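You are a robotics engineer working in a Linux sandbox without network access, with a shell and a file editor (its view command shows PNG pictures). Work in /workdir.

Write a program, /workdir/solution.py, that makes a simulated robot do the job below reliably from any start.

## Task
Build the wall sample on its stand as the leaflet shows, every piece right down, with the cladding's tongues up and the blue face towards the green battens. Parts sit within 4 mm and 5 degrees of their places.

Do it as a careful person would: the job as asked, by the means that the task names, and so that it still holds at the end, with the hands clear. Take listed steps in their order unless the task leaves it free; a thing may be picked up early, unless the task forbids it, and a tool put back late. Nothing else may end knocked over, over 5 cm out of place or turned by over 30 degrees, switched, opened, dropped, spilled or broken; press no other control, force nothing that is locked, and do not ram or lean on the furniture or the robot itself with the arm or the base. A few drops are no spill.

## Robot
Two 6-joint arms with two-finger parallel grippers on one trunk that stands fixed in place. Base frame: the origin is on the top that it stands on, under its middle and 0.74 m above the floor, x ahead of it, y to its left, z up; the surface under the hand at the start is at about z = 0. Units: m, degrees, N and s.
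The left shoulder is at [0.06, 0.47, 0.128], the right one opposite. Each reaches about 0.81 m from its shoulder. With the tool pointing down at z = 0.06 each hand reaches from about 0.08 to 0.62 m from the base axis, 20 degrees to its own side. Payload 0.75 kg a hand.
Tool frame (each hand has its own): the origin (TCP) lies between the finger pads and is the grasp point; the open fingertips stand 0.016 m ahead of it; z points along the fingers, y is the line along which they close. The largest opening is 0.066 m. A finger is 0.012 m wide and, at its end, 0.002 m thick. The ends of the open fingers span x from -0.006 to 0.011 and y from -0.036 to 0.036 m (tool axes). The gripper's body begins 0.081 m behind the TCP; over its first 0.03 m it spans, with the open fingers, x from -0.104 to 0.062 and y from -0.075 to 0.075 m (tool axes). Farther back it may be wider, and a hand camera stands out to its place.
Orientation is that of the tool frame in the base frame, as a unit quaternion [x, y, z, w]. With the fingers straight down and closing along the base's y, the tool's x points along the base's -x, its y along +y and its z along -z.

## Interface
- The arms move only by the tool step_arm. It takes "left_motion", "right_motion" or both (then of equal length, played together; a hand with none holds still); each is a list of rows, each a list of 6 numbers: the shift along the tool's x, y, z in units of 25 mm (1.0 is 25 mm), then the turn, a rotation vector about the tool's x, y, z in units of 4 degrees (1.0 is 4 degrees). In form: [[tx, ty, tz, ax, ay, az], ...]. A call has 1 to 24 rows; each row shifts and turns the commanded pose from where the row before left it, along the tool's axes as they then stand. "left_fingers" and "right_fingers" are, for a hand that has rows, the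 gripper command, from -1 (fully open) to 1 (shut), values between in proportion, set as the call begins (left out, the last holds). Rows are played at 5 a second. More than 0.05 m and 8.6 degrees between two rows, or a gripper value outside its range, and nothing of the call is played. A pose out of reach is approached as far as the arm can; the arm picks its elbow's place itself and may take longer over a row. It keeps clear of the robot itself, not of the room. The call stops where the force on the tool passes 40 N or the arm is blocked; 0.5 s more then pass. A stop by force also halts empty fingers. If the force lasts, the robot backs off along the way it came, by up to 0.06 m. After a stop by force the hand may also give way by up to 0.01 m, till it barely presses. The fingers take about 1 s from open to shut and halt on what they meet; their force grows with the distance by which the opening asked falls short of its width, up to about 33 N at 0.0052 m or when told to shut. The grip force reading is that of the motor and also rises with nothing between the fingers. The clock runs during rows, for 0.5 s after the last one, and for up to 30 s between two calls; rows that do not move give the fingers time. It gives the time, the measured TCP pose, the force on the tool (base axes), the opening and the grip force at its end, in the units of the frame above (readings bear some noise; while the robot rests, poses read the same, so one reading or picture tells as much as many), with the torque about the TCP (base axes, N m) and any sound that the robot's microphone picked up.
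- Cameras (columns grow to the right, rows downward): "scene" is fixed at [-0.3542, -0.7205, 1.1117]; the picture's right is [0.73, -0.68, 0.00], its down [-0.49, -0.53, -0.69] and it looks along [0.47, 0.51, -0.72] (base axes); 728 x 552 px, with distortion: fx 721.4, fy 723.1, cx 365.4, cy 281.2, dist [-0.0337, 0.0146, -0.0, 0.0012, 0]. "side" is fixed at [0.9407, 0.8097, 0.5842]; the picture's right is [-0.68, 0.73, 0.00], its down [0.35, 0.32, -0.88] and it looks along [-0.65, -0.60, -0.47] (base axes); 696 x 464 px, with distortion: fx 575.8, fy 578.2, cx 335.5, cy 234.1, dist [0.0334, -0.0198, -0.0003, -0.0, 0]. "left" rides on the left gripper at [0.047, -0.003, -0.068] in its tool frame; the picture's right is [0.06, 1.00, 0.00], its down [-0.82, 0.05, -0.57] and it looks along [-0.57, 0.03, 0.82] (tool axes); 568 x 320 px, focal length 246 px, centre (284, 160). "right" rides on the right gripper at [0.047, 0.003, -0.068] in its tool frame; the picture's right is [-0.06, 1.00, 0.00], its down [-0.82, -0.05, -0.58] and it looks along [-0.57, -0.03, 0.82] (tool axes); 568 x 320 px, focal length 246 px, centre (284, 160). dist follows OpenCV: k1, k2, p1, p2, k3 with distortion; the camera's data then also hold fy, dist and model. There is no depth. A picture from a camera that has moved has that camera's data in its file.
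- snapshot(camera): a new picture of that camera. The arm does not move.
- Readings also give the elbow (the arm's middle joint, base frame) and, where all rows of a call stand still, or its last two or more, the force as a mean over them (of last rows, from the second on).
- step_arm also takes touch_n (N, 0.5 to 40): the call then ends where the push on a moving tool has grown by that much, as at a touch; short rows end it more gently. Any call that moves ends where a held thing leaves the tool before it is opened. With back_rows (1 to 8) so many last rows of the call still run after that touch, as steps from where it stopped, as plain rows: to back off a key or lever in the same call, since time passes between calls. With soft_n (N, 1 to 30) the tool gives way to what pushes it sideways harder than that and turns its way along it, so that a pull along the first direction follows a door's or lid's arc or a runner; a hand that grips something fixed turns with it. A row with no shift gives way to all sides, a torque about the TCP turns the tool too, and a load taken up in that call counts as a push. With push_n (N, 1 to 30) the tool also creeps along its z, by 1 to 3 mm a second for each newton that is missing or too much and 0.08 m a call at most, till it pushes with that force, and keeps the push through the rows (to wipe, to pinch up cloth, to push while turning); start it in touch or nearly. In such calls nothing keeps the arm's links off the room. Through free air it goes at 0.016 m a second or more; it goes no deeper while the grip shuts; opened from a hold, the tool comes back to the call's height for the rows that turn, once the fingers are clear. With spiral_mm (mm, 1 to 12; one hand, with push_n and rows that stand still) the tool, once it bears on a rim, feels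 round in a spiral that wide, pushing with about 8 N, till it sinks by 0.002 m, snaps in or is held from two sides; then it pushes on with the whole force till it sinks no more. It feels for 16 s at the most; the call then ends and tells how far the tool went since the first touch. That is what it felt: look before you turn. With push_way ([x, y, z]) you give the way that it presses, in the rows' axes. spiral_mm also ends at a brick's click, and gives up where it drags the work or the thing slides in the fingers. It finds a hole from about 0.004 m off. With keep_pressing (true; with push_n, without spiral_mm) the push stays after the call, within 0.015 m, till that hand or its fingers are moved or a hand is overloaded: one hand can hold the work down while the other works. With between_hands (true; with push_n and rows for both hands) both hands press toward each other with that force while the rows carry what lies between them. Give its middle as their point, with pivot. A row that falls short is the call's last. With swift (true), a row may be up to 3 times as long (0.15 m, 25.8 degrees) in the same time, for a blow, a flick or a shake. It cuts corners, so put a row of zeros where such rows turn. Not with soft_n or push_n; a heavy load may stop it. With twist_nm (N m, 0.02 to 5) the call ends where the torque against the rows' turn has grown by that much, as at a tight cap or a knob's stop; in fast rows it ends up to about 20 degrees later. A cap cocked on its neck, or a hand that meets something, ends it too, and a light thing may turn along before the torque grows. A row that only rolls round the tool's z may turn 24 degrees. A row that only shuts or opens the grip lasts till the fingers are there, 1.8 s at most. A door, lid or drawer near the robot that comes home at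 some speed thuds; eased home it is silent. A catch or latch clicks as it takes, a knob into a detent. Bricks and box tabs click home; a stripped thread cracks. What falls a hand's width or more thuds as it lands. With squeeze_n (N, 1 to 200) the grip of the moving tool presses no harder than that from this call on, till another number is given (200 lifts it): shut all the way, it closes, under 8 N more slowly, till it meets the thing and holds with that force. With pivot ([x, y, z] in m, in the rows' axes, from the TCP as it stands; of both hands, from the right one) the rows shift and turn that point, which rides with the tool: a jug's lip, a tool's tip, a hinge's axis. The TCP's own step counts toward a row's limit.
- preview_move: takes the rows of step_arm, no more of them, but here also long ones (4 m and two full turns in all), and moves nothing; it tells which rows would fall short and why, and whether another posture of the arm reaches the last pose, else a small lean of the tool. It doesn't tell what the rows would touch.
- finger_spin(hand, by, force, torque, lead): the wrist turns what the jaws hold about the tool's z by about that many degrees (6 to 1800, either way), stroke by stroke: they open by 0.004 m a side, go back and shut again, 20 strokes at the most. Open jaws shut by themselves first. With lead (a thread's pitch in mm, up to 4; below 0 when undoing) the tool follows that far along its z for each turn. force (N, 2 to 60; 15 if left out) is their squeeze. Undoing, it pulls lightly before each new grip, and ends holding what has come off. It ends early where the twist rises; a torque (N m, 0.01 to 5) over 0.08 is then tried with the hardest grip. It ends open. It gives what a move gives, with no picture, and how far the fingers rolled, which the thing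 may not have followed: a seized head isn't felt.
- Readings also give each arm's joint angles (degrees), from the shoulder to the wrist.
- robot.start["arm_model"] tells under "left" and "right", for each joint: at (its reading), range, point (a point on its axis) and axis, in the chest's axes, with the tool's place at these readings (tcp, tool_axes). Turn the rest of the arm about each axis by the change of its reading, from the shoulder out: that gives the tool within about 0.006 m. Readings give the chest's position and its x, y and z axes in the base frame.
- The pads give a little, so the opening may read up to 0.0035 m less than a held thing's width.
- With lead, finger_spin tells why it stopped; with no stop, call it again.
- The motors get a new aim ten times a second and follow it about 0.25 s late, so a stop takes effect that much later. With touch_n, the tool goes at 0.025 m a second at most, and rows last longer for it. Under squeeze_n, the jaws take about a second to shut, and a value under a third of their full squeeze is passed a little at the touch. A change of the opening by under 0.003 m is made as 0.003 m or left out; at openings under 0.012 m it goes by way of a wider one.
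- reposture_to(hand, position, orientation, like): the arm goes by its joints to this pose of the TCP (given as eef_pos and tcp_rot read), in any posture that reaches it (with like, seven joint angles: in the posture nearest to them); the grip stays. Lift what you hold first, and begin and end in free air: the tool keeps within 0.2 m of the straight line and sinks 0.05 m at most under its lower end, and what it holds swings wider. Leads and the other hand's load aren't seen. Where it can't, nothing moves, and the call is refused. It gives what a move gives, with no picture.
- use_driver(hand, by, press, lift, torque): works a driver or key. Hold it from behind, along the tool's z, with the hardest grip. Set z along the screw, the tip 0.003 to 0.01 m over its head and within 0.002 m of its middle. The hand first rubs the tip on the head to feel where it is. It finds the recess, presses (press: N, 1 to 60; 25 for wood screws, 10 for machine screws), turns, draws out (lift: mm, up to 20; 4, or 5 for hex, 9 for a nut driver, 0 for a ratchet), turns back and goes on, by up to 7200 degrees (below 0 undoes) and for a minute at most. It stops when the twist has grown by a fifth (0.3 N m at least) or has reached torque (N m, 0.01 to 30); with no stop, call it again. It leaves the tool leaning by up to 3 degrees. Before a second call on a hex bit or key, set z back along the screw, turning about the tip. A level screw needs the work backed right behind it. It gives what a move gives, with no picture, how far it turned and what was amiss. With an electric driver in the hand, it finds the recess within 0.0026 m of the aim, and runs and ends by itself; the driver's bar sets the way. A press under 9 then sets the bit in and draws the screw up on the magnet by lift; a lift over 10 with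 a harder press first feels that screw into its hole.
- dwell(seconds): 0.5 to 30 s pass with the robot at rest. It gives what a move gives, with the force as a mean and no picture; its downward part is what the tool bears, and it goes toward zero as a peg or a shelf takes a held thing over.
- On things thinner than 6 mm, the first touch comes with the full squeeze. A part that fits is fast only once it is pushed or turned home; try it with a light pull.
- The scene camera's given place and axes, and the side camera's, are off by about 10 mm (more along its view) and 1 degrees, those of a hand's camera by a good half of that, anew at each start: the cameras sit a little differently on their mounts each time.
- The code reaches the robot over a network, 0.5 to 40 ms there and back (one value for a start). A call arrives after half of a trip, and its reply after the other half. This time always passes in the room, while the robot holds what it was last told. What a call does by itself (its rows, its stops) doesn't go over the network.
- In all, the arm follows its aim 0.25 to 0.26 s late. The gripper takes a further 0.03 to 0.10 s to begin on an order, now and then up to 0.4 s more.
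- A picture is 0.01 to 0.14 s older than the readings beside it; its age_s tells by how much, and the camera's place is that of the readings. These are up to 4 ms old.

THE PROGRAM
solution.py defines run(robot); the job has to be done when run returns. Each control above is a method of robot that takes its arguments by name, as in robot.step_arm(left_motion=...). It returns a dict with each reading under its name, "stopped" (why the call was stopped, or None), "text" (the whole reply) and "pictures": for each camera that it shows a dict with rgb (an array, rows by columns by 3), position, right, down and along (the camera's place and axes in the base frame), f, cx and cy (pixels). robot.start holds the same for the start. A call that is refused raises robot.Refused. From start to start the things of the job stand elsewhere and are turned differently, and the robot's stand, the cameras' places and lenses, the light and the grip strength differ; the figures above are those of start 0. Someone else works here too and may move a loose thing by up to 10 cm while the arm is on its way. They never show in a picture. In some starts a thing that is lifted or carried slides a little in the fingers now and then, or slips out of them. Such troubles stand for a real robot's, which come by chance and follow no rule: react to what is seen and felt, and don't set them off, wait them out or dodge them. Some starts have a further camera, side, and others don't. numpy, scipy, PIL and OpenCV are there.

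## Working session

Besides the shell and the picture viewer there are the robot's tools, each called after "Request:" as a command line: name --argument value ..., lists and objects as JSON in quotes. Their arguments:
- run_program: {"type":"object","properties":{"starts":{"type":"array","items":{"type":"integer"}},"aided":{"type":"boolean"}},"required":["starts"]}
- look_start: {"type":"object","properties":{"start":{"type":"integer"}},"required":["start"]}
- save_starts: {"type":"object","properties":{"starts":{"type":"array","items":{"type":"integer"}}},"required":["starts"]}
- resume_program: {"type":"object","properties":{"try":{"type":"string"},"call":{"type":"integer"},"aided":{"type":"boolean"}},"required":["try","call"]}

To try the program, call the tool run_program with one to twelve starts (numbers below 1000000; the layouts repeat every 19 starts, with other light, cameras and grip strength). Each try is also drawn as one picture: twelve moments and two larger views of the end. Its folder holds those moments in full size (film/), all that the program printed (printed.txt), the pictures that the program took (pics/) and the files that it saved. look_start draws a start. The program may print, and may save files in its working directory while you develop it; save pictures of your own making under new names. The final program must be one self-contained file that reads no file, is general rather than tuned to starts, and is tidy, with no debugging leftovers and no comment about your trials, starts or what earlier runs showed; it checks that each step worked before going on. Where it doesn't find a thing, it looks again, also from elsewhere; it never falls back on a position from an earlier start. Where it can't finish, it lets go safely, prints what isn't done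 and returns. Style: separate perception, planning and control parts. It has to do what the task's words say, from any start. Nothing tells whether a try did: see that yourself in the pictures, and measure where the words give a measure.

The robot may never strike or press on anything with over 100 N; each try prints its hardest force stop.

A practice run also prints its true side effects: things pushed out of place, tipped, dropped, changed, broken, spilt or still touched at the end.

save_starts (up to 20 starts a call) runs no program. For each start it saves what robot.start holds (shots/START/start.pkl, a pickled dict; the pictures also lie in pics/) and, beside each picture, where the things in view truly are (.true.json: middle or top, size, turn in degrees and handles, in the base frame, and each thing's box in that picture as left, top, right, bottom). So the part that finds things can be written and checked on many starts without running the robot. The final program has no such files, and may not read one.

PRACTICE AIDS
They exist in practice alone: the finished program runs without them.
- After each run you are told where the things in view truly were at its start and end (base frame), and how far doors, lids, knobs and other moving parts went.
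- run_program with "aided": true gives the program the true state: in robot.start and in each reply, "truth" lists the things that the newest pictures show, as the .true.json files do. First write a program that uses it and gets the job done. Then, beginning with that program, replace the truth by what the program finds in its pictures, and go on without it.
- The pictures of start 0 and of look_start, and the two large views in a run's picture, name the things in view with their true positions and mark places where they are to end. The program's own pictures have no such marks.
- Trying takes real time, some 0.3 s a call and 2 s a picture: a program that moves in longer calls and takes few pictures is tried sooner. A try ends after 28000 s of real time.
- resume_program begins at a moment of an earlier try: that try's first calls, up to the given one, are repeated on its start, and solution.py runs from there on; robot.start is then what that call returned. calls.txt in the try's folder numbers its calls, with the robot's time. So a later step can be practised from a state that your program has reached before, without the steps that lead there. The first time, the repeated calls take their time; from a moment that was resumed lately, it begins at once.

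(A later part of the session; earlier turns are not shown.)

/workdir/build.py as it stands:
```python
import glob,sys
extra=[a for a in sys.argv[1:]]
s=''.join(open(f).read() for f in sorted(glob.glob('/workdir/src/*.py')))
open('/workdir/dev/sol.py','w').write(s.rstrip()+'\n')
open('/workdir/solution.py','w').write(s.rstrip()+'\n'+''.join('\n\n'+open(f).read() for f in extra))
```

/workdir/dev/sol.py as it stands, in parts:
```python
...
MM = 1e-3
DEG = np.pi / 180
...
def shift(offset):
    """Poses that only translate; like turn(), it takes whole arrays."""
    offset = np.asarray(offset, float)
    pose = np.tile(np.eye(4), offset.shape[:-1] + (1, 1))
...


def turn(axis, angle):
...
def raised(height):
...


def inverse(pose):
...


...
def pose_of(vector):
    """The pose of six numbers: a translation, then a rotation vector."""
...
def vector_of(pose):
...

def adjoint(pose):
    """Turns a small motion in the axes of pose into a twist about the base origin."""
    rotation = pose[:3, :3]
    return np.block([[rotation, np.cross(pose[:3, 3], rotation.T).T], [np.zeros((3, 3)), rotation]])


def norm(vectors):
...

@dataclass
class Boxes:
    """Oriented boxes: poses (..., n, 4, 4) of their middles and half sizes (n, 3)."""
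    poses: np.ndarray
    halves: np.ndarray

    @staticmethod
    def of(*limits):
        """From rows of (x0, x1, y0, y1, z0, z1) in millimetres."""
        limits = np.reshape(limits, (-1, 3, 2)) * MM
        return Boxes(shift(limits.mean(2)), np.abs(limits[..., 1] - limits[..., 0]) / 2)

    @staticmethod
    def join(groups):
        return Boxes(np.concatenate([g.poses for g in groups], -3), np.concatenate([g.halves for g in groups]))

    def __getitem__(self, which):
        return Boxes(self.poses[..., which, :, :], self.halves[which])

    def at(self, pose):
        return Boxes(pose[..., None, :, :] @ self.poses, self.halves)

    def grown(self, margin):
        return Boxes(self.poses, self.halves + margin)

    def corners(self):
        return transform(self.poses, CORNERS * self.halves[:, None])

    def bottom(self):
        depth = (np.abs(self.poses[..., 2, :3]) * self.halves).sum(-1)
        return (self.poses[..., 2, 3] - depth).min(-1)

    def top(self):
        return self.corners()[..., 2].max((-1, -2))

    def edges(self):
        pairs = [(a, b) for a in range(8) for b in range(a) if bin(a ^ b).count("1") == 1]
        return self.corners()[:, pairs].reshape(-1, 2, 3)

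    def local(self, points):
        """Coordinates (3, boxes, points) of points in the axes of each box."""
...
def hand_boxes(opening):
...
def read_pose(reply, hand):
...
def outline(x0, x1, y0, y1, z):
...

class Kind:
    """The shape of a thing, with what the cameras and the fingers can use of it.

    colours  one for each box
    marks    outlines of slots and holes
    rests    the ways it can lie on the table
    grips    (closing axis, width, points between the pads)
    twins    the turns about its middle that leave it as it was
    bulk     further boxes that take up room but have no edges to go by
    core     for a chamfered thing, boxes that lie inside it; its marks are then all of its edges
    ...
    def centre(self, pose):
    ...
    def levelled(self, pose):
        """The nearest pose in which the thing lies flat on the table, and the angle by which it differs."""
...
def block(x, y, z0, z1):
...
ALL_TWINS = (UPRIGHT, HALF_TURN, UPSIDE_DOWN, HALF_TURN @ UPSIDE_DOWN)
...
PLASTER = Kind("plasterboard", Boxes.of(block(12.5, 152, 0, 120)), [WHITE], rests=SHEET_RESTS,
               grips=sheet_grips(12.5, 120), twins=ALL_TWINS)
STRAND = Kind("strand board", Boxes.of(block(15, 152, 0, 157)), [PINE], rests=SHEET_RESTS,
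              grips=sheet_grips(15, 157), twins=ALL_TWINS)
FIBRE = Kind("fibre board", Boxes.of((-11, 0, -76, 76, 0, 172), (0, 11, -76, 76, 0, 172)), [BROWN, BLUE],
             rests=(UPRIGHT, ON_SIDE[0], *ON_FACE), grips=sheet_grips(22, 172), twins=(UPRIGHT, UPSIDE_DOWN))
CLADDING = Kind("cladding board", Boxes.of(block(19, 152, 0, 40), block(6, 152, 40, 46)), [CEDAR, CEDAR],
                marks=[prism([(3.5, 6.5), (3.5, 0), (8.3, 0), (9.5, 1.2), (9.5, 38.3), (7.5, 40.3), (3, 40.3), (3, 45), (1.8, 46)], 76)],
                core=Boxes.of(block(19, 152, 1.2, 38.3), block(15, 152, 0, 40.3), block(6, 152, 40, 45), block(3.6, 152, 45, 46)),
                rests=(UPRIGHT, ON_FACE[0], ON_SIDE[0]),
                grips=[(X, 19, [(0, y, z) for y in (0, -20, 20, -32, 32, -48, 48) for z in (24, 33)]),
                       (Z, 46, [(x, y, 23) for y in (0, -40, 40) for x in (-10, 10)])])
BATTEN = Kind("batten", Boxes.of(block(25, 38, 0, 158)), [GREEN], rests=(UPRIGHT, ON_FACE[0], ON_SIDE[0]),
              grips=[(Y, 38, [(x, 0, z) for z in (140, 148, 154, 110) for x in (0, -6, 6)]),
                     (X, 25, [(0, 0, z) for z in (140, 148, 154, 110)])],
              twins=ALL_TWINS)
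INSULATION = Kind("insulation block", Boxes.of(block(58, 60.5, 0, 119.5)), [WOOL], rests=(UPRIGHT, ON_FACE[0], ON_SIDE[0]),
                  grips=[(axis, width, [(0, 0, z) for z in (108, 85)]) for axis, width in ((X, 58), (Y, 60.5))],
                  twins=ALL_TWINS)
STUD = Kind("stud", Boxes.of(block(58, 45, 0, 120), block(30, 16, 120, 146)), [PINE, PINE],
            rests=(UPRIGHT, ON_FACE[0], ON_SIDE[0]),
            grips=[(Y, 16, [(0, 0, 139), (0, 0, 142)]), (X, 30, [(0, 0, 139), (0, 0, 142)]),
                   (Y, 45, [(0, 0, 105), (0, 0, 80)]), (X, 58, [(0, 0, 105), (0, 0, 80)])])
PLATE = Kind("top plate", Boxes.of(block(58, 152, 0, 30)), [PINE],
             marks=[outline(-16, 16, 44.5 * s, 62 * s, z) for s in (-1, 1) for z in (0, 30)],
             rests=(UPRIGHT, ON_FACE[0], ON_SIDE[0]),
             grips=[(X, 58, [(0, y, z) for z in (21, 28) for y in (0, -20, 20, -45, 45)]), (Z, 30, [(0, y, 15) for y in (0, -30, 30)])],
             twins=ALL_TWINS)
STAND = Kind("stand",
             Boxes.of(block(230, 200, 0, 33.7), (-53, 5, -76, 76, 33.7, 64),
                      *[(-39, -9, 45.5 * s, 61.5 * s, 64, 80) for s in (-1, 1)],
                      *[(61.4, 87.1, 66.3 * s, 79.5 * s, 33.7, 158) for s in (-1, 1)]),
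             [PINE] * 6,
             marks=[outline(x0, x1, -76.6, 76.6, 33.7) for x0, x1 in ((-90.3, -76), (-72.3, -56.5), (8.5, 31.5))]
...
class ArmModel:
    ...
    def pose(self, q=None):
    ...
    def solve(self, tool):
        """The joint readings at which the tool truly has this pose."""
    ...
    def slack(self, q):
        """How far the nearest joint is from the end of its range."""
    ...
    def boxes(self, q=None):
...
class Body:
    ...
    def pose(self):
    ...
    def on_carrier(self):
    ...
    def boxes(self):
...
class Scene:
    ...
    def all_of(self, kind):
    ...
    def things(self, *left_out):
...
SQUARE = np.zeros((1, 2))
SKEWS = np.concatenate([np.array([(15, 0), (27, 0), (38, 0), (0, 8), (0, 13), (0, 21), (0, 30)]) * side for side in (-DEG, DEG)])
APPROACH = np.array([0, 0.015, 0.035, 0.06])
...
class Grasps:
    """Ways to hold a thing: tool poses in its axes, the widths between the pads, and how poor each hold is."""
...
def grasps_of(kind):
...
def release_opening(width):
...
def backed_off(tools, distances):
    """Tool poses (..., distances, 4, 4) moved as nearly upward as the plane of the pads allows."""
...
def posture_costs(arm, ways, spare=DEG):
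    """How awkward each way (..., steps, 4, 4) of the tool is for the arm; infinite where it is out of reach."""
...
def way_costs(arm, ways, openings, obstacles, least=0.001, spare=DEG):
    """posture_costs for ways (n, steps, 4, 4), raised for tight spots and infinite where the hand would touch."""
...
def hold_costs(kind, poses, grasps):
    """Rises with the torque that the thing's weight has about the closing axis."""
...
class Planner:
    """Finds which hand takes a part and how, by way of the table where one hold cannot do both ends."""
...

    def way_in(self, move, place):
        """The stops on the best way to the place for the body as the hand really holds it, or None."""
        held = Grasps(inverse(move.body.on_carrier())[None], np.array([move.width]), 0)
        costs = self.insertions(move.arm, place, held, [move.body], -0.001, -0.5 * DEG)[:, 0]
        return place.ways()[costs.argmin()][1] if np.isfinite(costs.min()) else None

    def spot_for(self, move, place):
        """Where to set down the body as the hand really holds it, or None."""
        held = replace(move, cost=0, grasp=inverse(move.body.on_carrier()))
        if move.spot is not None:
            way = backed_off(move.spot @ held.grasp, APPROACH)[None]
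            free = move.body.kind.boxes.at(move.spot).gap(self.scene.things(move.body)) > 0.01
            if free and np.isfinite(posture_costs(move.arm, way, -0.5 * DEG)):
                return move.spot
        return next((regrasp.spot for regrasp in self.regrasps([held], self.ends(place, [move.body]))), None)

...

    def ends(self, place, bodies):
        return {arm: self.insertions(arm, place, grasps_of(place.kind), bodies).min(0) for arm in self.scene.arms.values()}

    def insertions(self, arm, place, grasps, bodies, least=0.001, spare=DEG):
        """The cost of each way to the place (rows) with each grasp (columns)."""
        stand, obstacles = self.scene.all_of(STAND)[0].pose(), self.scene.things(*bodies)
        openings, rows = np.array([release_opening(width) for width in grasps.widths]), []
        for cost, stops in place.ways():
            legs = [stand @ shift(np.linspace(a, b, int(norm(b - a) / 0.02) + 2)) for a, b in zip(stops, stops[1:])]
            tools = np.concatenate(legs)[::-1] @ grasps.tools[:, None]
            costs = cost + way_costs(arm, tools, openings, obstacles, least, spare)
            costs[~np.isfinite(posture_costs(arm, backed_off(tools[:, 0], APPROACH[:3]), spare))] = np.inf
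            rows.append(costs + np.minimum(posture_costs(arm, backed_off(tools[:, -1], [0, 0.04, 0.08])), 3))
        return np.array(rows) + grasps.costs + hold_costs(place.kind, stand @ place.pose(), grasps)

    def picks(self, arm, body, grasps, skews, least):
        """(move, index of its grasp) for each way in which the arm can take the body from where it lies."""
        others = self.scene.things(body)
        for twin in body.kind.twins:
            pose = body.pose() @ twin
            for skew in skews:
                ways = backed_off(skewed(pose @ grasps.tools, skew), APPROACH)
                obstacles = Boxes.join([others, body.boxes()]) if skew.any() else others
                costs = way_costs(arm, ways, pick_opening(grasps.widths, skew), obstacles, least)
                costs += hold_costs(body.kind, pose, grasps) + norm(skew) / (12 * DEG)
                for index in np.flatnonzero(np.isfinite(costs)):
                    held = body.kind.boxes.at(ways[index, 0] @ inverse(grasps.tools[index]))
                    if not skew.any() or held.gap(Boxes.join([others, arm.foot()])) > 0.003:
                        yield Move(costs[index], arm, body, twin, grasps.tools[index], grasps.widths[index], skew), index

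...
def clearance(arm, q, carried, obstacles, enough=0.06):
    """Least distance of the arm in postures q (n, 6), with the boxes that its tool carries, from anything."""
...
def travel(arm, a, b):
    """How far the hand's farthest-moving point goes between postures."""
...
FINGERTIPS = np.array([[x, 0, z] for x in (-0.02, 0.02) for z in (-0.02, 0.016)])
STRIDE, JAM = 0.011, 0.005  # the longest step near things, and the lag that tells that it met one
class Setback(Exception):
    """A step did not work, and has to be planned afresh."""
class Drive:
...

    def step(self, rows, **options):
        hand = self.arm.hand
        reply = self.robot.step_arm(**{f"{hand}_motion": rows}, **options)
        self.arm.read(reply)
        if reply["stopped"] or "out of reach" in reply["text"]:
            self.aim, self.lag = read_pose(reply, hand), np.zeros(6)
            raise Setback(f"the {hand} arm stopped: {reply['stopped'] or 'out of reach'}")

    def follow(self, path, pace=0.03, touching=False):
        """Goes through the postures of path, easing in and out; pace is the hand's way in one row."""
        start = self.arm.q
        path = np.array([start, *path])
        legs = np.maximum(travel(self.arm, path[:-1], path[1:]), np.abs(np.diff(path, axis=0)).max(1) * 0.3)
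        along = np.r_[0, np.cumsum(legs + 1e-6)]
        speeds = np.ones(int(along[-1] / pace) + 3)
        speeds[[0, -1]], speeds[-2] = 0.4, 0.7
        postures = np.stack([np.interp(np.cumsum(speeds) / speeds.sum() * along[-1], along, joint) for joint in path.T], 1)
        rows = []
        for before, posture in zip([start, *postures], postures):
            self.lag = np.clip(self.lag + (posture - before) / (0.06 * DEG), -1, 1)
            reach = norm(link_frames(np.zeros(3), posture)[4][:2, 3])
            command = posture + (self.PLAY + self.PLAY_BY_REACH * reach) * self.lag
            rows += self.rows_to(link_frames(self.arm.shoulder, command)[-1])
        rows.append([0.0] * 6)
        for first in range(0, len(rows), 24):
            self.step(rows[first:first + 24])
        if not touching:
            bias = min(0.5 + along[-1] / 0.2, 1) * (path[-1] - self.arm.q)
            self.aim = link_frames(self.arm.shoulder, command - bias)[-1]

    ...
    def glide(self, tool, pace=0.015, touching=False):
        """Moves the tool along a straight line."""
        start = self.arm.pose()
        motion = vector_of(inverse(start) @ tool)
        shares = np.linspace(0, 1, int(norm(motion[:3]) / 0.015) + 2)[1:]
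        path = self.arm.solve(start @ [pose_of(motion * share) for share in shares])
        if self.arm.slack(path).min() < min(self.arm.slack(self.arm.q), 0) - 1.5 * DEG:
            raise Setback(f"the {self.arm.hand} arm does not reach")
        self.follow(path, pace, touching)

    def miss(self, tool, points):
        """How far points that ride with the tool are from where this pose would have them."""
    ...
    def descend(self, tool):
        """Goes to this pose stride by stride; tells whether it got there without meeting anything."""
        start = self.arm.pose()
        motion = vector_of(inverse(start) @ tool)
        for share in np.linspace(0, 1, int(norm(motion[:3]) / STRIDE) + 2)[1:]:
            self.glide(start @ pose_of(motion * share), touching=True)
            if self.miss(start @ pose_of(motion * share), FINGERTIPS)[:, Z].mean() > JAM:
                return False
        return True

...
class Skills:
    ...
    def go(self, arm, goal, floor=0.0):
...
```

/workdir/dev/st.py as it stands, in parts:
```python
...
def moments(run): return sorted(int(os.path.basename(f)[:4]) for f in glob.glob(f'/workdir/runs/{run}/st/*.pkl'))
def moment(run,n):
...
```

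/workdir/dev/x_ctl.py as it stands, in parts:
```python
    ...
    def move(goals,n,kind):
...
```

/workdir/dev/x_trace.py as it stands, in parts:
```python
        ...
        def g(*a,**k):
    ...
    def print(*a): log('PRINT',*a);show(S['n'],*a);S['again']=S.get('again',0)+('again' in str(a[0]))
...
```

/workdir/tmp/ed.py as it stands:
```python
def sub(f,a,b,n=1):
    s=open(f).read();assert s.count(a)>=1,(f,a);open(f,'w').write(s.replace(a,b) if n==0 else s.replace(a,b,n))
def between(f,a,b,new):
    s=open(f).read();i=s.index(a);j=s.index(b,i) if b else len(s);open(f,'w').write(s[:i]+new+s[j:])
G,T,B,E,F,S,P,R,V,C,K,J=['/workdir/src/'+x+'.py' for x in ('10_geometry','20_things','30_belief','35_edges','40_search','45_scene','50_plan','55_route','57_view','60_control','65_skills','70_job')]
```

```bash
cd /workdir; cp -r src tmp/src_018; cat tmp/p4.py; cat tmp/s4.py; sed -n 1,25p tmp/insul.py; cat dev/st.py; cat dev/mock.py | head -70
```

```text
from s4 import *
np.set_printoptions(suppress=True,precision=1,linewidth=200)
S=load(11);S.lost=[];arm=S.arms['right'];b=min(S.all_of(CLADDING),key=lambda b:b.pose()[0,3]);print(b.pose()[:3,3]/MM,b.pose()[:2,1],arm.errors())
g=grasps_of(CLADDING)
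for sk in np.array([(0,21),(0,-21),(0,30),(0,-30),(0,36),(0,-36),(38,0),(-38,0),(15,30),(-15,30),(15,-30),(-15,-30)])*DEG:
    ways=backed_off(skewed(b.pose()@g.tools,sk),APPROACH);q=arm.solve(ways);sl=arm.slack(q).min(1)
    gap=clearance(arm,q.reshape(-1,6),hand_boxes(.066),S.things()).reshape(-1,4).min(1)
    i=np.argmax(np.minimum(sl/DEG,gap/MM));print(sk/DEG,sl.max()/DEG,sl[i]/DEG,gap[i]/MM,q[i,0]/DEG,g.tools[i,:3,3]/MM)
import sys;sys.path[:0]=['/workdir/dev','/workdir/tmp']
from off import *
def load(s):
    S=pickle.load(open(f'/workdir/tmp/scene{s}.pkl','rb'));K={k.name:k for k in (*KIND.values(),RACK)}
    for b in S.bodies: b.kind=K[b.kind.name]
    S.missing=[K[k.name] for k in S.missing]
    for a in S.arms.values(): a.troubles=[];a.range=np.sort(mirrored(a.hand,JOINT_RANGE.T),0)
    return S
if __name__=='__main__':
  ims=[]
  for s in (5,11):
    D=survey_log(s);S=load(s);V=make_views(D,S.arms);vol=Volume(V)
    t=[t for t in truths(D) if t['name']=='leaflet'][0];print(t)
    for c,p in vol.candidates(LEAFLET,LEAFLET.rests[0],S.table,S.rng): print(round(c,2),vector_of(p)[[0,1,2,5]]/[MM,MM,MM,DEG])
    ims+=[((np.vstack([np.hstack([vol.solid[WHITE,l][100:][::-1,::-1]*.5+.5,1-vol.empty[l][100:][::-1,::-1]]) for l in (1,6,10)]).clip(0,1))[...,None]*[255,255,255]).astype(np.uint8)]
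    ims+=[draw(v,[(b.kind,b.pose()) for b in S.bodies]) for v in [V[i] for i in ((3,9,12) if s==5 else (24,25,27))]]
  mont(ims,'tmp/a.png',2)
import sys;sys.path[:0]=['/workdir/dev']
from st import *
import re
def ring(x,y,z): return outline(-x/2,x/2,-y/2,y/2,z)
def model(w=58,l=60.5,h=119.5,a=3,b=3,a0=0,b0=0):
    R=[ring(w-2*a0,l-2*a0,0)]*(a0>0)+[ring(w,l,b0),ring(w,l,h-b),ring(w-2*a,l-2*a,h)]
    posts=[np.stack([p[:,0],q[:,0]],1) for p,q in zip(R,R[1:])]
    core=Boxes.of(block(w,l,b0,h-b),block(w-2*a,l-2*a,h-b,h),block(w-a,l-a,h-b,h-b/2),block(w-2*a0,l-2*a0,0,b0+.1))
    return Kind('insulation block',Boxes.of(block(w,l,0,h)),[WOOL],marks=R+posts,core=core)
if __name__=='__main__':
    V=[]
    for run in ['018_start%d'%s for s in (21,25,27,29,30,32,34,37)]:
        seen=set();M=moments(run)
        for l in open(f'runs/{run}/trace.txt'):
            m=re.match(r' *(\d+) +\d+ +see (.) insula n(\d+) q ([\d.]+)',l)
            if m and int(m[1]) in M and int(m[3])>38 and (m[2],int(m[1])//10) not in seen:
                seen.add((m[2],int(m[1])//10));S,v,D=moment(run,int(m[1]))
                if not S.all_of(INSULATION) or v.arm.hand[0]!=m[2]: continue
                b=S.all_of(INSULATION)[0];S.observe(v,[*S.all_of(STAND),b],True);p=b.pose()
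                if p[2,2]<0: p=p@INSULATION.twins[2]
                d=norm(v.camera[:3,3]-INSULATION.centre(p))
                if d<.36: V.append((v,p,S.things(b),'own' if b.carrier is v.arm else 'obs' if b.carrier else 'tab'))
    print(len(V))
    def score(k):
        r={}
"""load saved moments of traced runs"""
import sys;sys.path[:0]=['/workdir/dev','/workdir/tmp']
from off import *
KK={k.name:k for k in (*KIND.values(),RACK)}
def moments(run): return sorted(int(os.path.basename(f)[:4]) for f in glob.glob(f'/workdir/runs/{run}/st/*.pkl'))
def moment(run,n):
    D=pickle.load(open(f'/workdir/runs/{run}/st/{n:04d}.pkl','rb'));S=D['scene']
    for b in S.bodies+S.lost: b.kind=KK[b.kind.name]
    S.missing=[KK[k.name] for k in S.missing];p=D['picture'];p['rgb']=cv2.imdecode(p['rgb'],1);a=S.arms[D['hand']]
    return S,View(p,a,S.other(a)),D
def held(S): return next((b for b in S.bodies if isinstance(b.carrier,ArmModel)),None)
def crop(S,v,body,k=4,size=(200,130),raw=False,D=None):
    o=draw(v,[] if raw else [(b.kind,b.pose()) for b in S.bodies],k);c=v.pixels(transform(inverse(v.camera),body.kind.centre(body.pose())[None]))[0]
    x=int(np.clip(c[0]-size[0]/2,0,v.image.shape[1]-size[0])*k);y=int(np.clip(c[1]-size[1]/2,0,v.image.shape[0]-size[1])*k)
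    return o[y:y+int(size[1]*k),x:x+int(size[0]*k)]
"""Runs the job on a perfect kinematic robot with perfect perception: tests planning only."""
import sys;sys.path[:0]=['/workdir/dev','/workdir/tmp']
from s4 import *
import traceback
class Mock:
    Refused=RuntimeError
    def __init__(s,start):
        s.start=start;s.pose={h:read_pose(start,h) for h in HANDS};s.open={h:.066 for h in HANDS};s.calls=0;s.pics=0;s.rows=0;s.width=0;s.worst=[]
    def step_arm(s,**k):
        s.calls+=1
        for h in HANDS:
            if f'{h}_motion' in k:
                for r in k[f'{h}_motion']: s.pose[h]=s.pose[h]@pose_of(np.array(r)*Drive.ROW_UNITS);s.rows+=1
            if f'{h}_fingers' in k: s.open[h]=max(.033*(1-k[f'{h}_fingers']),s.width)
        r=dict(stopped=None,text='')
        for h in HANDS: r.update({f'{h}_eef_pos':s.pose[h][:3,3],f'{h}_tcp_rot':Rotation.from_matrix(s.pose[h][:3,:3]).as_quat(),f'{h}_gripper_width':s.open[h]})
        return r
def work(s,verbose=False):
    D=survey_log(s);R=Mock(D['start']);S=load(s);S.lost=[];S.rng=np.random.default_rng(int(os.environ.get('SEED',0)));out=[f'{s}:'];t0=time.time()
    sol.Scene=lambda start:S
    sol.print=lambda *a:out.append('<<'+' '.join(map(str,a))+'>>')
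    Drive.PLAY=Drive.PLAY_BY_REACH=np.zeros(6)
    Drive.press=lambda d,tool,f:d.glide(tool)
    J=Job(R);K=J.skills
    for a in K.arms:
        a.q=mirrored(a.hand,PARKED);R.pose[a.hand]=link_frames(a.shoulder,a.q)[-1];K.drives[a].aim=R.pose[a.hand]
    def picture(arm):
        R.pics+=1;v=View(D['start']['pictures'][arm.hand],arm,S.other(arm));return imagined(v,arm.q)
    K.picture=picture;S.observe=lambda *a,**k:{};S.reconsider=lambda *a:None;J.survey=lambda:None;S.search=lambda v:[S.add(b.kind,b.pose(),FLAT) for b in list(S.lost)]
    K.tour=lambda stops:[picture(K.arms[0])]
    def fr(views,body,pose): body.put(pose,FLAT,body.carrier);return 1
    S.find_released=fr
    g=K.grip
    def grip(m):
        R.width=m.width;g(m);R.width=0
        out.append(f"{m.body.kind.name[:2]}.{m.arm.hand[0].upper()}{m.width/MM:.0f}@{np.arccos(-m.tool()[2,2])/DEG:.0f}={m.cost:.0f}"+(f"~{(m.skew/DEG).round()}" if m.skew.any() else ""))
    K.grip=grip
    po=K.post_observer
    def post(arm,body,poses):
        po(arm,body,poses);o=S.other(arm);st=S.all_of(STAND)[0]
        out.append(f'[{expected_error(picture(o),body.kind,poses[-2],st,S.things(body,st))/MM:.1f}]')
    K.post_observer=post
    r0=sol.route
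    def route(arm,a,b,carried,obs,*x):
        t=time.time();p=r0(arm,a,b,carried,obs,*x)
        if p is None or time.time()-t>3:
            pickle.dump((arm,a,b,carried,obs),open(f'/workdir/tmp/route_{s}_{R.calls}.pkl','wb'));out.append(f'(route {R.calls} {time.time()-t:.0f}s)')
        if p is None and os.environ.get('STOP'): raise Unfinished('route')
        if p is not None:
            P=np.array([a,*p]);g=clearance(arm,np.concatenate([np.linspace(u,v,40) for u,v in zip(P,P[1:])]),carried,obs)
            if g.min()<.012: out.append(f'(gap {g[0]/MM:.0f}/{g.min()/MM:.0f}/{g[-1]/MM:.0f})')
        return p
    sol.route=route
    try: J.build();J.stand_clear()
    except Exception as e: out.append('FAIL '+(repr(e) if isinstance(e,Unfinished) else traceback.format_exc()))
    sol.route=r0
    return ' '.join(out)+f' calls {R.calls} rows {R.rows} pics {R.pics} {time.time()-t0:.0f}s'
if __name__=='__main__':
    from multiprocessing import Pool
    for o in Pool(2,maxtasksperchild=1).imap(work,list(map(int,sys.argv[1:])) or STARTS,1): print(o,flush=True)
```

```bash
cd /workdir; ls runs | tail -30; cat runs/018_start20/printed.txt; grep -n "next_move\|PRINT\|lose\|search" runs/018_start20/trace.txt | cut -c1-200 | tail -30
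```

```text
012_start16
012_start17
012_start18
013_start16
013_start3
014_start16
014_start3
015_start16
015_start3
015_start9
016_start12
016_start16
016_start3
016_start4
016_start5
016_start9
017_start16
017_start3
018_start19
018_start20
018_start21
018_start25
018_start27
018_start29
018_start30
018_start32
018_start33
018_start34
018_start36
018_start37
751 Not done, as the batten could not be fitted. Still to be fitted: batten, fibre board, insulation block, stud, stud, top plate.
calls 752 real 2350 cpu 237 t 1266.1 rss 337
836: 609 1832 lose batten
870: 628 1891 search 7
871: 628 1898 search -> missing []
872: 628 1900 next_move -> None
873: 628 1900 lose batten
914: 649 1968 search 7
915: 649 1972 search -> missing []
916: 649 1974 next_move -> None
917: 649 1974 lose batten
954: 668 2031 search 7
955: 668 2035 search -> missing []
956: 668 2038 next_move -> None
957: 668 2038 lose batten
998: 689 2104 search 7
999: 689 2114 search -> missing []
1000: 689 2117 next_move -> None
1001: 689 2117 lose batten
1042: 711 2192 search 7
1043: 711 2199 search -> missing []
1044: 711 2206 next_move -> None
1045: 711 2206 lose batten
1086: 733 2278 search 7
1087: 733 2285 search -> missing []
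1088: 733 2287 next_move -> None
1089: 733 2287 lose batten
1126: 751 2336 search 7
1127: 751 2341 search -> missing []
1128: 751 2343 next_move -> None
1129: 751 2343 lose batten
1130: 751 2343 PRINT Not done, as the batten could not be fitted. Still to be fitted: batten, fibre board, insulation block, stud, stud, top plate.
```

```bash
cd /workdir; python3 build.py dev/x_trace.py; cat > tmp/p5.py <<'E'
import sys;sys.path[:0]=['/workdir/dev']
from st import *
np.set_printoptions(suppress=True,precision=1,linewidth=200)
run='018_start20';M=moments(run);n=max(m for m in M if m<612 and any(b.carrier is None for b in moment(run,m)[0].all_of(BATTEN))) if 0 else None
for m in M[::-1]:
    if m>610: continue
    S,v,D=moment(run,m)
    B=[b for b in S.all_of(BATTEN) if b.carrier is None]
    if B: break
print(m);b=B[0];print(b.pose()[:3,3]/MM,b.kind.centre(b.pose())/MM,b.pose()[:3,:3].round(2)*10)
for o in S.bodies: print(o.kind.name,o.kind.centre(o.pose())/MM,round(np.arctan2(o.pose()[1,0],o.pose()[0,0])/DEG))
P=Planner(S);g=grasps_of(BATTEN);arm=S.arms['left']
for skews,least in ((SQUARE,.001),(SQUARE,-.005),(SKEWS,.001)):
    pk=list(P.picks(arm,b,g,skews,least));print(len(pk),[(round(p.cost),p.grasp[:3,3]/MM,p.width,p.skew/DEG) for p,_ in sorted(pk,key=lambda p:p[0].cost)[:3]])
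for tw in b.kind.twins:
    ways=backed_off(b.pose()@tw@g.tools,APPROACH);q=arm.solve(ways);sl=arm.slack(q).min(1)
    gap=clearance(arm,q.reshape(-1,6),hand_boxes(.054),S.things(b)).reshape(-1,4).min(1)
    i=np.argmax(np.minimum(sl/DEG,gap/MM));print(sl.max()/DEG,sl[i]/DEG,gap[i]/MM,q[i,0]/DEG,g.tools[i,:3,3]/MM)
pickle.dump(m,open('tmp/m.pkl','wb'))
E
python3 tmp/p5.py; ls runs/018_start20 runs/018_start20/film
```

```text
588
[ 95.5 183.6  19.5] [102.8 262.3  19.8] [[-10.    0.    0.9]
 [  0.9  -0.   10. ]
 [  0.   10.    0. ]]
stand [207.2 -45.2  16.6] 87
leaflet [639.7 -88.8 130.8] -88
rack [283.  204.2  12.3] 90
plasterboard [ 202.2 -127.9   72.6] 87
fibre board [283.1 109.4  92.9] -90
strand board [ 203.4 -109.8   91.5] 87
top plate [ 331.1 -417.8   14.8] 171
batten [253.1  -4.7  92.7] 87
stud [386.4 -15.2  60.4] 54
batten [102.8 262.3  19.8] 175
stud [ 446.7 -207.4   60.2] 123
insulation block [ 484.  -488.7   59.5] 119
cladding board [211.5  28.9  54. ] 87
cladding board [211.4  29.2  94.9] 87
cladding board [212.   29.4 134.4] 87
0 []
0 []
0 []
16.592280684809776 -0.2330677437713139 3.7566867035647746 [-76.2 -16.2 152.    2.1  43.7  22.5] [  0.   0. 110.]
16.5922806848098 -0.2330677437713266 3.7566867035647777 [-76.2 -16.2 152.    2.1  43.7  22.5] [  0.   0. 110.]
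18.250686274910798 -5.201528758006196 3.5215874979529787 [ -81.2   -5.2  140.8    2.1   43.8 -162.4] [  0.   0. 110.]
18.250686274910812 -5.201528758006196 3.5324382305197104 [-81.2  -5.2 140.8   2.1  43.8  17.6] [  0.   0. 110.]
runs/018_start20:
calls.txt
ctl.pkl
film
film.png
pics
printed.txt
solution.py
st
trace.txt

runs/018_start20/film:
00_0s.png
01_44s.png
02_85s.png
03_162s.png
04_227s.png
05_321s.png
06_397s.png
07_556s.png
08_765s.png
09_945s.png
10_1117s.png
11_1266s.png
```

View /workdir/runs/018_start20/film/10_1117s.png

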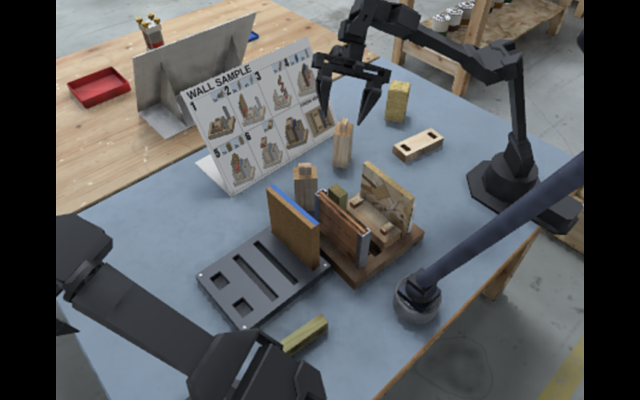

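```bash
cd /workdir; cat > tmp/e1.py <<'E'
import sys;sys.path[:0]=['/workdir/tmp']
from ed import *
# ---- things
sub(T,'''class Kind:
    """The shape''','''def bevelled(x, y, z, bevel):
    """The edges of a block that is chamfered round its top and bottom, and boxes that lie inside it."""
    rings = [outline(inset - x / 2, x / 2 - inset, inset - y / 2, y / 2 - inset, height)
             for inset, height in ((bevel, 0), (0, bevel), (0, z - bevel), (bevel, z))]
    posts = [np.stack([lower[:, 0], upper[:, 0]], 1) for lower, upper in zip(rings, rings[1:])]
    core = Boxes.of(*[block(x - 2 * inset, y - 2 * inset, bevel - inset, z - bevel + inset) for inset in (0, bevel / 2, bevel)])
    return dict(marks=rings + posts, core=core)


class Kind:
    """The shape''')
sub(T,'''                  twins=ALL_TWINS)
STUD''','''                  twins=ALL_TWINS, **bevelled(58, 60.5, 119.5, 3))
STUD''')
sub(T,"(X, 25, [(0, 0, z) for z in (140, 148, 154, 110)])]","(X, 25, [(0, y, z) for z in (140, 148, 154, 110) for y in (0, -9, 9)])]")
sub(T,"(Z, 46, [(x, y, 23) for y in (0, -40, 40) for x in (-10, 10)])","(Z, 46, [(x, y, 23) for x in (-10, 10, -14, 14) for y in (0, -40, 40)])")

# ---- plan
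between(P,'@dataclass\nclass Place:','TILTS =','''@dataclass
class Way:
    """Poses in the stand's axes: a part is lined up at each stop, led through the entry, then lowered to the end."""
    stops: np.ndarray
    entry: np.ndarray
    end: np.ndarray

    def poses(self):
        return np.r_[self.stops, self.entry, [self.end]]


@dataclass
class Place:
    """Where a part goes, and the stops on its way there, in the stand's axes and in millimetres.

    The last stop but one is 5 mm over the part's slot or tenon.
    """
    kind: Kind
    stops: list
    tipped: bool = False  # a long board goes in with one corner first

    def pose(self):
        return shift(np.multiply(self.stops[-1], MM))

    def error(self, pose):
        """How far the part's middle is shifted and turned from this place."""
        middle = shift(self.kind.middle)
        return vector_of(inverse(self.pose() @ middle) @ pose @ middle)

    def guided(self):
        """The height from which on the stand holds the part, so that it can be let go."""
        return (self.stops[-2][Z] - 17) * MM

    def holds(self, pose):
        return norm((pose - self.pose())[:2, 3]) < 0.004 and pose[Z, 3] < self.guided()

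    def entries(self):
        """(cost, stops, entry) for each way of getting the part in.

        Tipped, its low corner has room to spare. That corner is then slid to the end of the slot,
        which leaves all the play to the other corner as the part is levelled.
        """
        stops = shift(np.multiply(self.stops[:-1], MM))
        depth = min(13, self.stops[-2][Z] - self.stops[-1][Z])
        yield 4 * self.tipped, stops, raised([-depth * MM]) @ stops[-1]
        for side in (-1, 1) if self.tipped else ():
            corner = shift([0, side * self.kind.boxes.halves[0, Y], 0])
            poses = np.array([stops[-1] @ shift([0, side * out * MM, -down * MM]) @ corner @ turn(X, -side * roll * DEG) @ inverse(corner)
                              for out, down, roll in ((-3.5, 1, 5), (-3.5, depth, 5), (2.5, depth, 5), (2.5, depth, 0))])
            yield 0, np.r_[stops[:-1], poses[:1]], poses[1:]

    def releases(self):
        """(cost, pose) for letting go in the place itself, or above it where the hand has no room lower."""
        heights = np.arange(0.01, self.guided() - self.pose()[Z, 3] + MM / 2, 0.012)
        return [(0, self.pose()), *zip(8 + heights / 0.008, raised(heights) @ self.pose())]


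# In the order of the leaflet's steps.
WALL = [Place(PLASTER, [(-82.4, 0, 62), (-82.4, 0, 39), (-82.4, 0, 12)], tipped=True),
        Place(STRAND, [(-38, 0, 100), (-64, 0, 72), (-64.5, 0, 39), (-64.5, 0, 12)], tipped=True),
        *[Place(CLADDING, [(74.2, 0, 182), (74.2, 0, 163), (74.2, 0, z)], tipped=True) for z in (34, 74, 114)],
        *[Place(BATTEN, [(26, y, 84), (47.5, y, 39), (47.5, y, 12)]) for y in (-44.7, 44.7)],
        Place(FIBRE, [(0, 0, 100), (20, 0, 70), (20, 0, 39), (20, 0, 12)], tipped=True),
        Place(INSULATION, [(-24, 0, 203), (-24, 0, 189), (-24, 0, 70), (-24, 0, 64)]),
        *[Place(STUD, [(-24, y * side, z) for y, z in ((60, 203), (60, 189), (60, 92), (53.5, 87), (53.5, 64))]) for side in (-1, 1)],
        Place(PLATE, [(-24, 0, 235), (-24, 0, 217), (-24, 0, 184)])]

''')
between(P,'    def way_in(self','    def spot_for','''    def way_in(self, move, place):
        """The best way to the place for the body as the hand really holds it, or None."""
        held = Grasps(inverse(move.body.on_carrier())[None], np.array([move.width]), 0)
        entries, releases = self.insertions(move.arm, place, held, [move.body], -0.001, -0.5 * DEG)
        if np.isfinite(entries.min() + releases.min()):
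            return Way(*list(place.entries())[entries.argmin()][1:], place.releases()[releases.argmin()][1])
        return None

''')
between(P,'    def ends(self','    def picks(','''    def ends(self, place, bodies):
        """For each arm, the cost of fitting the part with each grasp."""
        grasps, pose = grasps_of(place.kind), self.scene.all_of(STAND)[0].pose() @ place.pose()
        return {arm: np.maximum(*[costs.min(0) for costs in self.insertions(arm, place, grasps, bodies)])
                + grasps.costs + hold_costs(place.kind, pose, grasps) for arm in self.scene.arms.values()}

    def insertions(self, arm, place, grasps, bodies, least=0.001, spare=DEG):
        """The costs of the place's entries and of its releases (rows) with each grasp (columns)."""
        stand, obstacles = self.scene.all_of(STAND)[0].pose(), self.scene.things(*bodies)
        openings = np.array([release_opening(width) for width in grasps.widths])

        def costs_along(poses):
            tools = stand @ np.array([pose for a, b in zip(poses, poses[1:]) for pose in steps(a, b, 0.02)]) @ grasps.tools[:, None]
            return way_costs(arm, tools, openings, obstacles, least, spare)

        def costs_above(pose, heights):
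            return posture_costs(arm, backed_off(stand @ pose @ grasps.tools, heights), spare)

        entries = [cost + costs_along([*stops, *entry]) + np.minimum(costs_above(stops[0], [0, 0.04, 0.08]), 3)
                   for cost, stops, entry in place.entries()]
        mouth = shift(np.multiply(place.stops[-2], MM))
        releases = [cost + costs_along([mouth, mouth, pose]) + np.minimum(costs_above(pose, [0, 0.04]), 3)
                    + np.where(np.isfinite(costs_above(pose, APPROACH[:3])), 0, np.inf) for cost, pose in place.releases()]
        return np.array(entries), np.array(releases)

''')
sub(P,"costs_along([*stops, *entry])","costs_along([stops[0], *stops, *entry])")
sub(G,'''def adjoint(pose):''','''def steps(start, goal, stride):
    """Poses that lead straight to the goal, no farther apart than the stride (a turn counts at 0.12 m from the origin)."""
    motion = vector_of(inverse(start) @ goal)
    count = int(max(norm(motion[:3]), 0.12 * norm(motion[3:])) / stride) + 1
    return start @ np.array([pose_of(motion * (step + 1) / count) for step in range(count)])


def adjoint(pose):''')

# ---- control
sub(C,'''    def step(self, rows, **options):
        hand''','''    def step(self, rows, **options):
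        """Plays rows; tells whether the arm reached them all. If not, its command starts afresh from where it is."""
        hand''')
sub(C,'''        if reply["stopped"] or "out of reach" in reply["text"]:
            self.aim, self.lag = read_pose(reply, hand), np.zeros(6)
            raise Setback(f"the {hand} arm stopped: {reply['stopped'] or 'out of reach'}")
''','''        reached = not reply["stopped"] and "out of reach" not in reply["text"]
        if not reached:
            self.aim, self.lag = read_pose(reply, hand), np.zeros(6)
        if reply["stopped"]:
            raise Setback(f"the {hand} arm stopped: {reply['stopped']}")
        return reached
''')
sub(C,'''        for first in range(0, len(rows), 24):
            self.step(rows[first:first + 24])
        if not touching:
''','''        reached = all(self.step(rows[first:first + 24]) for first in range(0, len(rows), 24))
        if not reached and travel(self.arm, self.arm.q, path[-1]) > 0.008:
            raise Setback(f"the {self.arm.hand} arm fell short")
        if reached and not touching:
''')
between(C,"        start = self.arm.pose()\n        motion = vector_of(inverse(start) @ tool)\n        shares","        if self.arm.slack(path)","        path = self.arm.solve(steps(self.arm.pose(), tool, 0.015))\n")
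between(C,"        start = self.arm.pose()\n        motion = vector_of(inverse(start) @ tool)\n        for share","        return True","""        for step in steps(self.arm.pose(), tool, STRIDE):
            self.glide(step, touching=True)
            if self.miss(step, FINGERTIPS)[:, Z].mean() > JAM:
                return False
""")
E
python3 tmp/e1.py; grep -n "left the tool\|out of reach" -r runs/018_start*/trace.txt | cut -c1-260 | head -20; grep -n "PRINT" runs/018_start19/trace.txt | cut -c1-200
```

```text
runs/018_start19/trace.txt:500: 375 1177   follow raised Setback('the left arm stopped: out of reach')
runs/018_start19/trace.txt:501: 375 1177   back_off raised Setback('the left arm stopped: out of reach')
runs/018_start19/trace.txt:502: 375 1177  PRINT Freeing the left hand again: the left arm stopped: out of reach.
runs/018_start19/trace.txt:504: 376 1178   follow raised Setback('the left arm stopped: out of reach')
runs/018_start19/trace.txt:505: 376 1178   back_off raised Setback('the left arm stopped: out of reach')
runs/018_start19/trace.txt:506: 376 1178  PRINT Freeing the left hand again: the left arm stopped: out of reach.
runs/018_start19/trace.txt:508: 377 1179   follow raised Setback('the left arm stopped: out of reach')
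runs/018_start19/trace.txt:509: 377 1179   back_off raised Setback('the left arm stopped: out of reach')
runs/018_start19/trace.txt:510: 377 1179  PRINT Freeing the left hand again: the left arm stopped: out of reach.
runs/018_start19/trace.txt:512: 378 1180   follow raised Setback('the left arm stopped: out of reach')
runs/018_start19/trace.txt:513: 378 1180   back_off raised Setback('the left arm stopped: out of reach')
runs/018_start19/trace.txt:514: 378 1180  PRINT Freeing the left hand again: the left arm stopped: out of reach.
runs/018_start19/trace.txt:517: 379 1181 follow raised Setback('the left arm stopped: out of reach')
runs/018_start19/trace.txt:518: 379 1181 descend raised Setback('the left arm stopped: out of reach')
runs/018_start19/trace.txt:522: 381 1183  follow raised Setback('the left arm stopped: out of reach')
runs/018_start19/trace.txt:523: 381 1183  back_off raised Setback('the left arm stopped: out of reach')
runs/018_start21/trace.txt:402: 317  987  STOPPED stopped in row 5 (left hand): the held thing left the tool; the commanded pose is now the measured one [([0.243, -0.045, 0.1277], 0.0, [4.1, -12.7, 3.2])] sition: [0.0001, -0.0001, 0.1281]
runs/018_start21/trace.txt:404:stopped in row 5 (left hand): the held thing left the tool; the commanded pose is now the measured one
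runs/018_start21/trace.txt:405: 317  987  follow raised Setback('the left arm stopped: stopped in row 5 (left hand): the held thing left the tool; the commanded pose is now the measured one')
runs/018_start21/trace.txt:406: 317  987  insert raised Setback('the left arm stopped: stopped in row 5 (left hand): the held thing left the tool; the commanded pose is now the measured one')
496: 373 1173 PRINT Trying the cladding board again: the left arm does not reach.
502: 375 1177  PRINT Freeing the left hand again: the left arm stopped: out of reach.
506: 376 1178  PRINT Freeing the left hand again: the left arm stopped: out of reach.
510: 377 1179  PRINT Freeing the left hand again: the left arm stopped: out of reach.
514: 378 1180  PRINT Freeing the left hand again: the left arm stopped: out of reach.
516: 378 1180 PRINT Not done, as the cladding board could not be set down. Still to be fitted: cladding board, cladding board, cladding board, batten, batten, fibre board, insulation block, stud, stud
```

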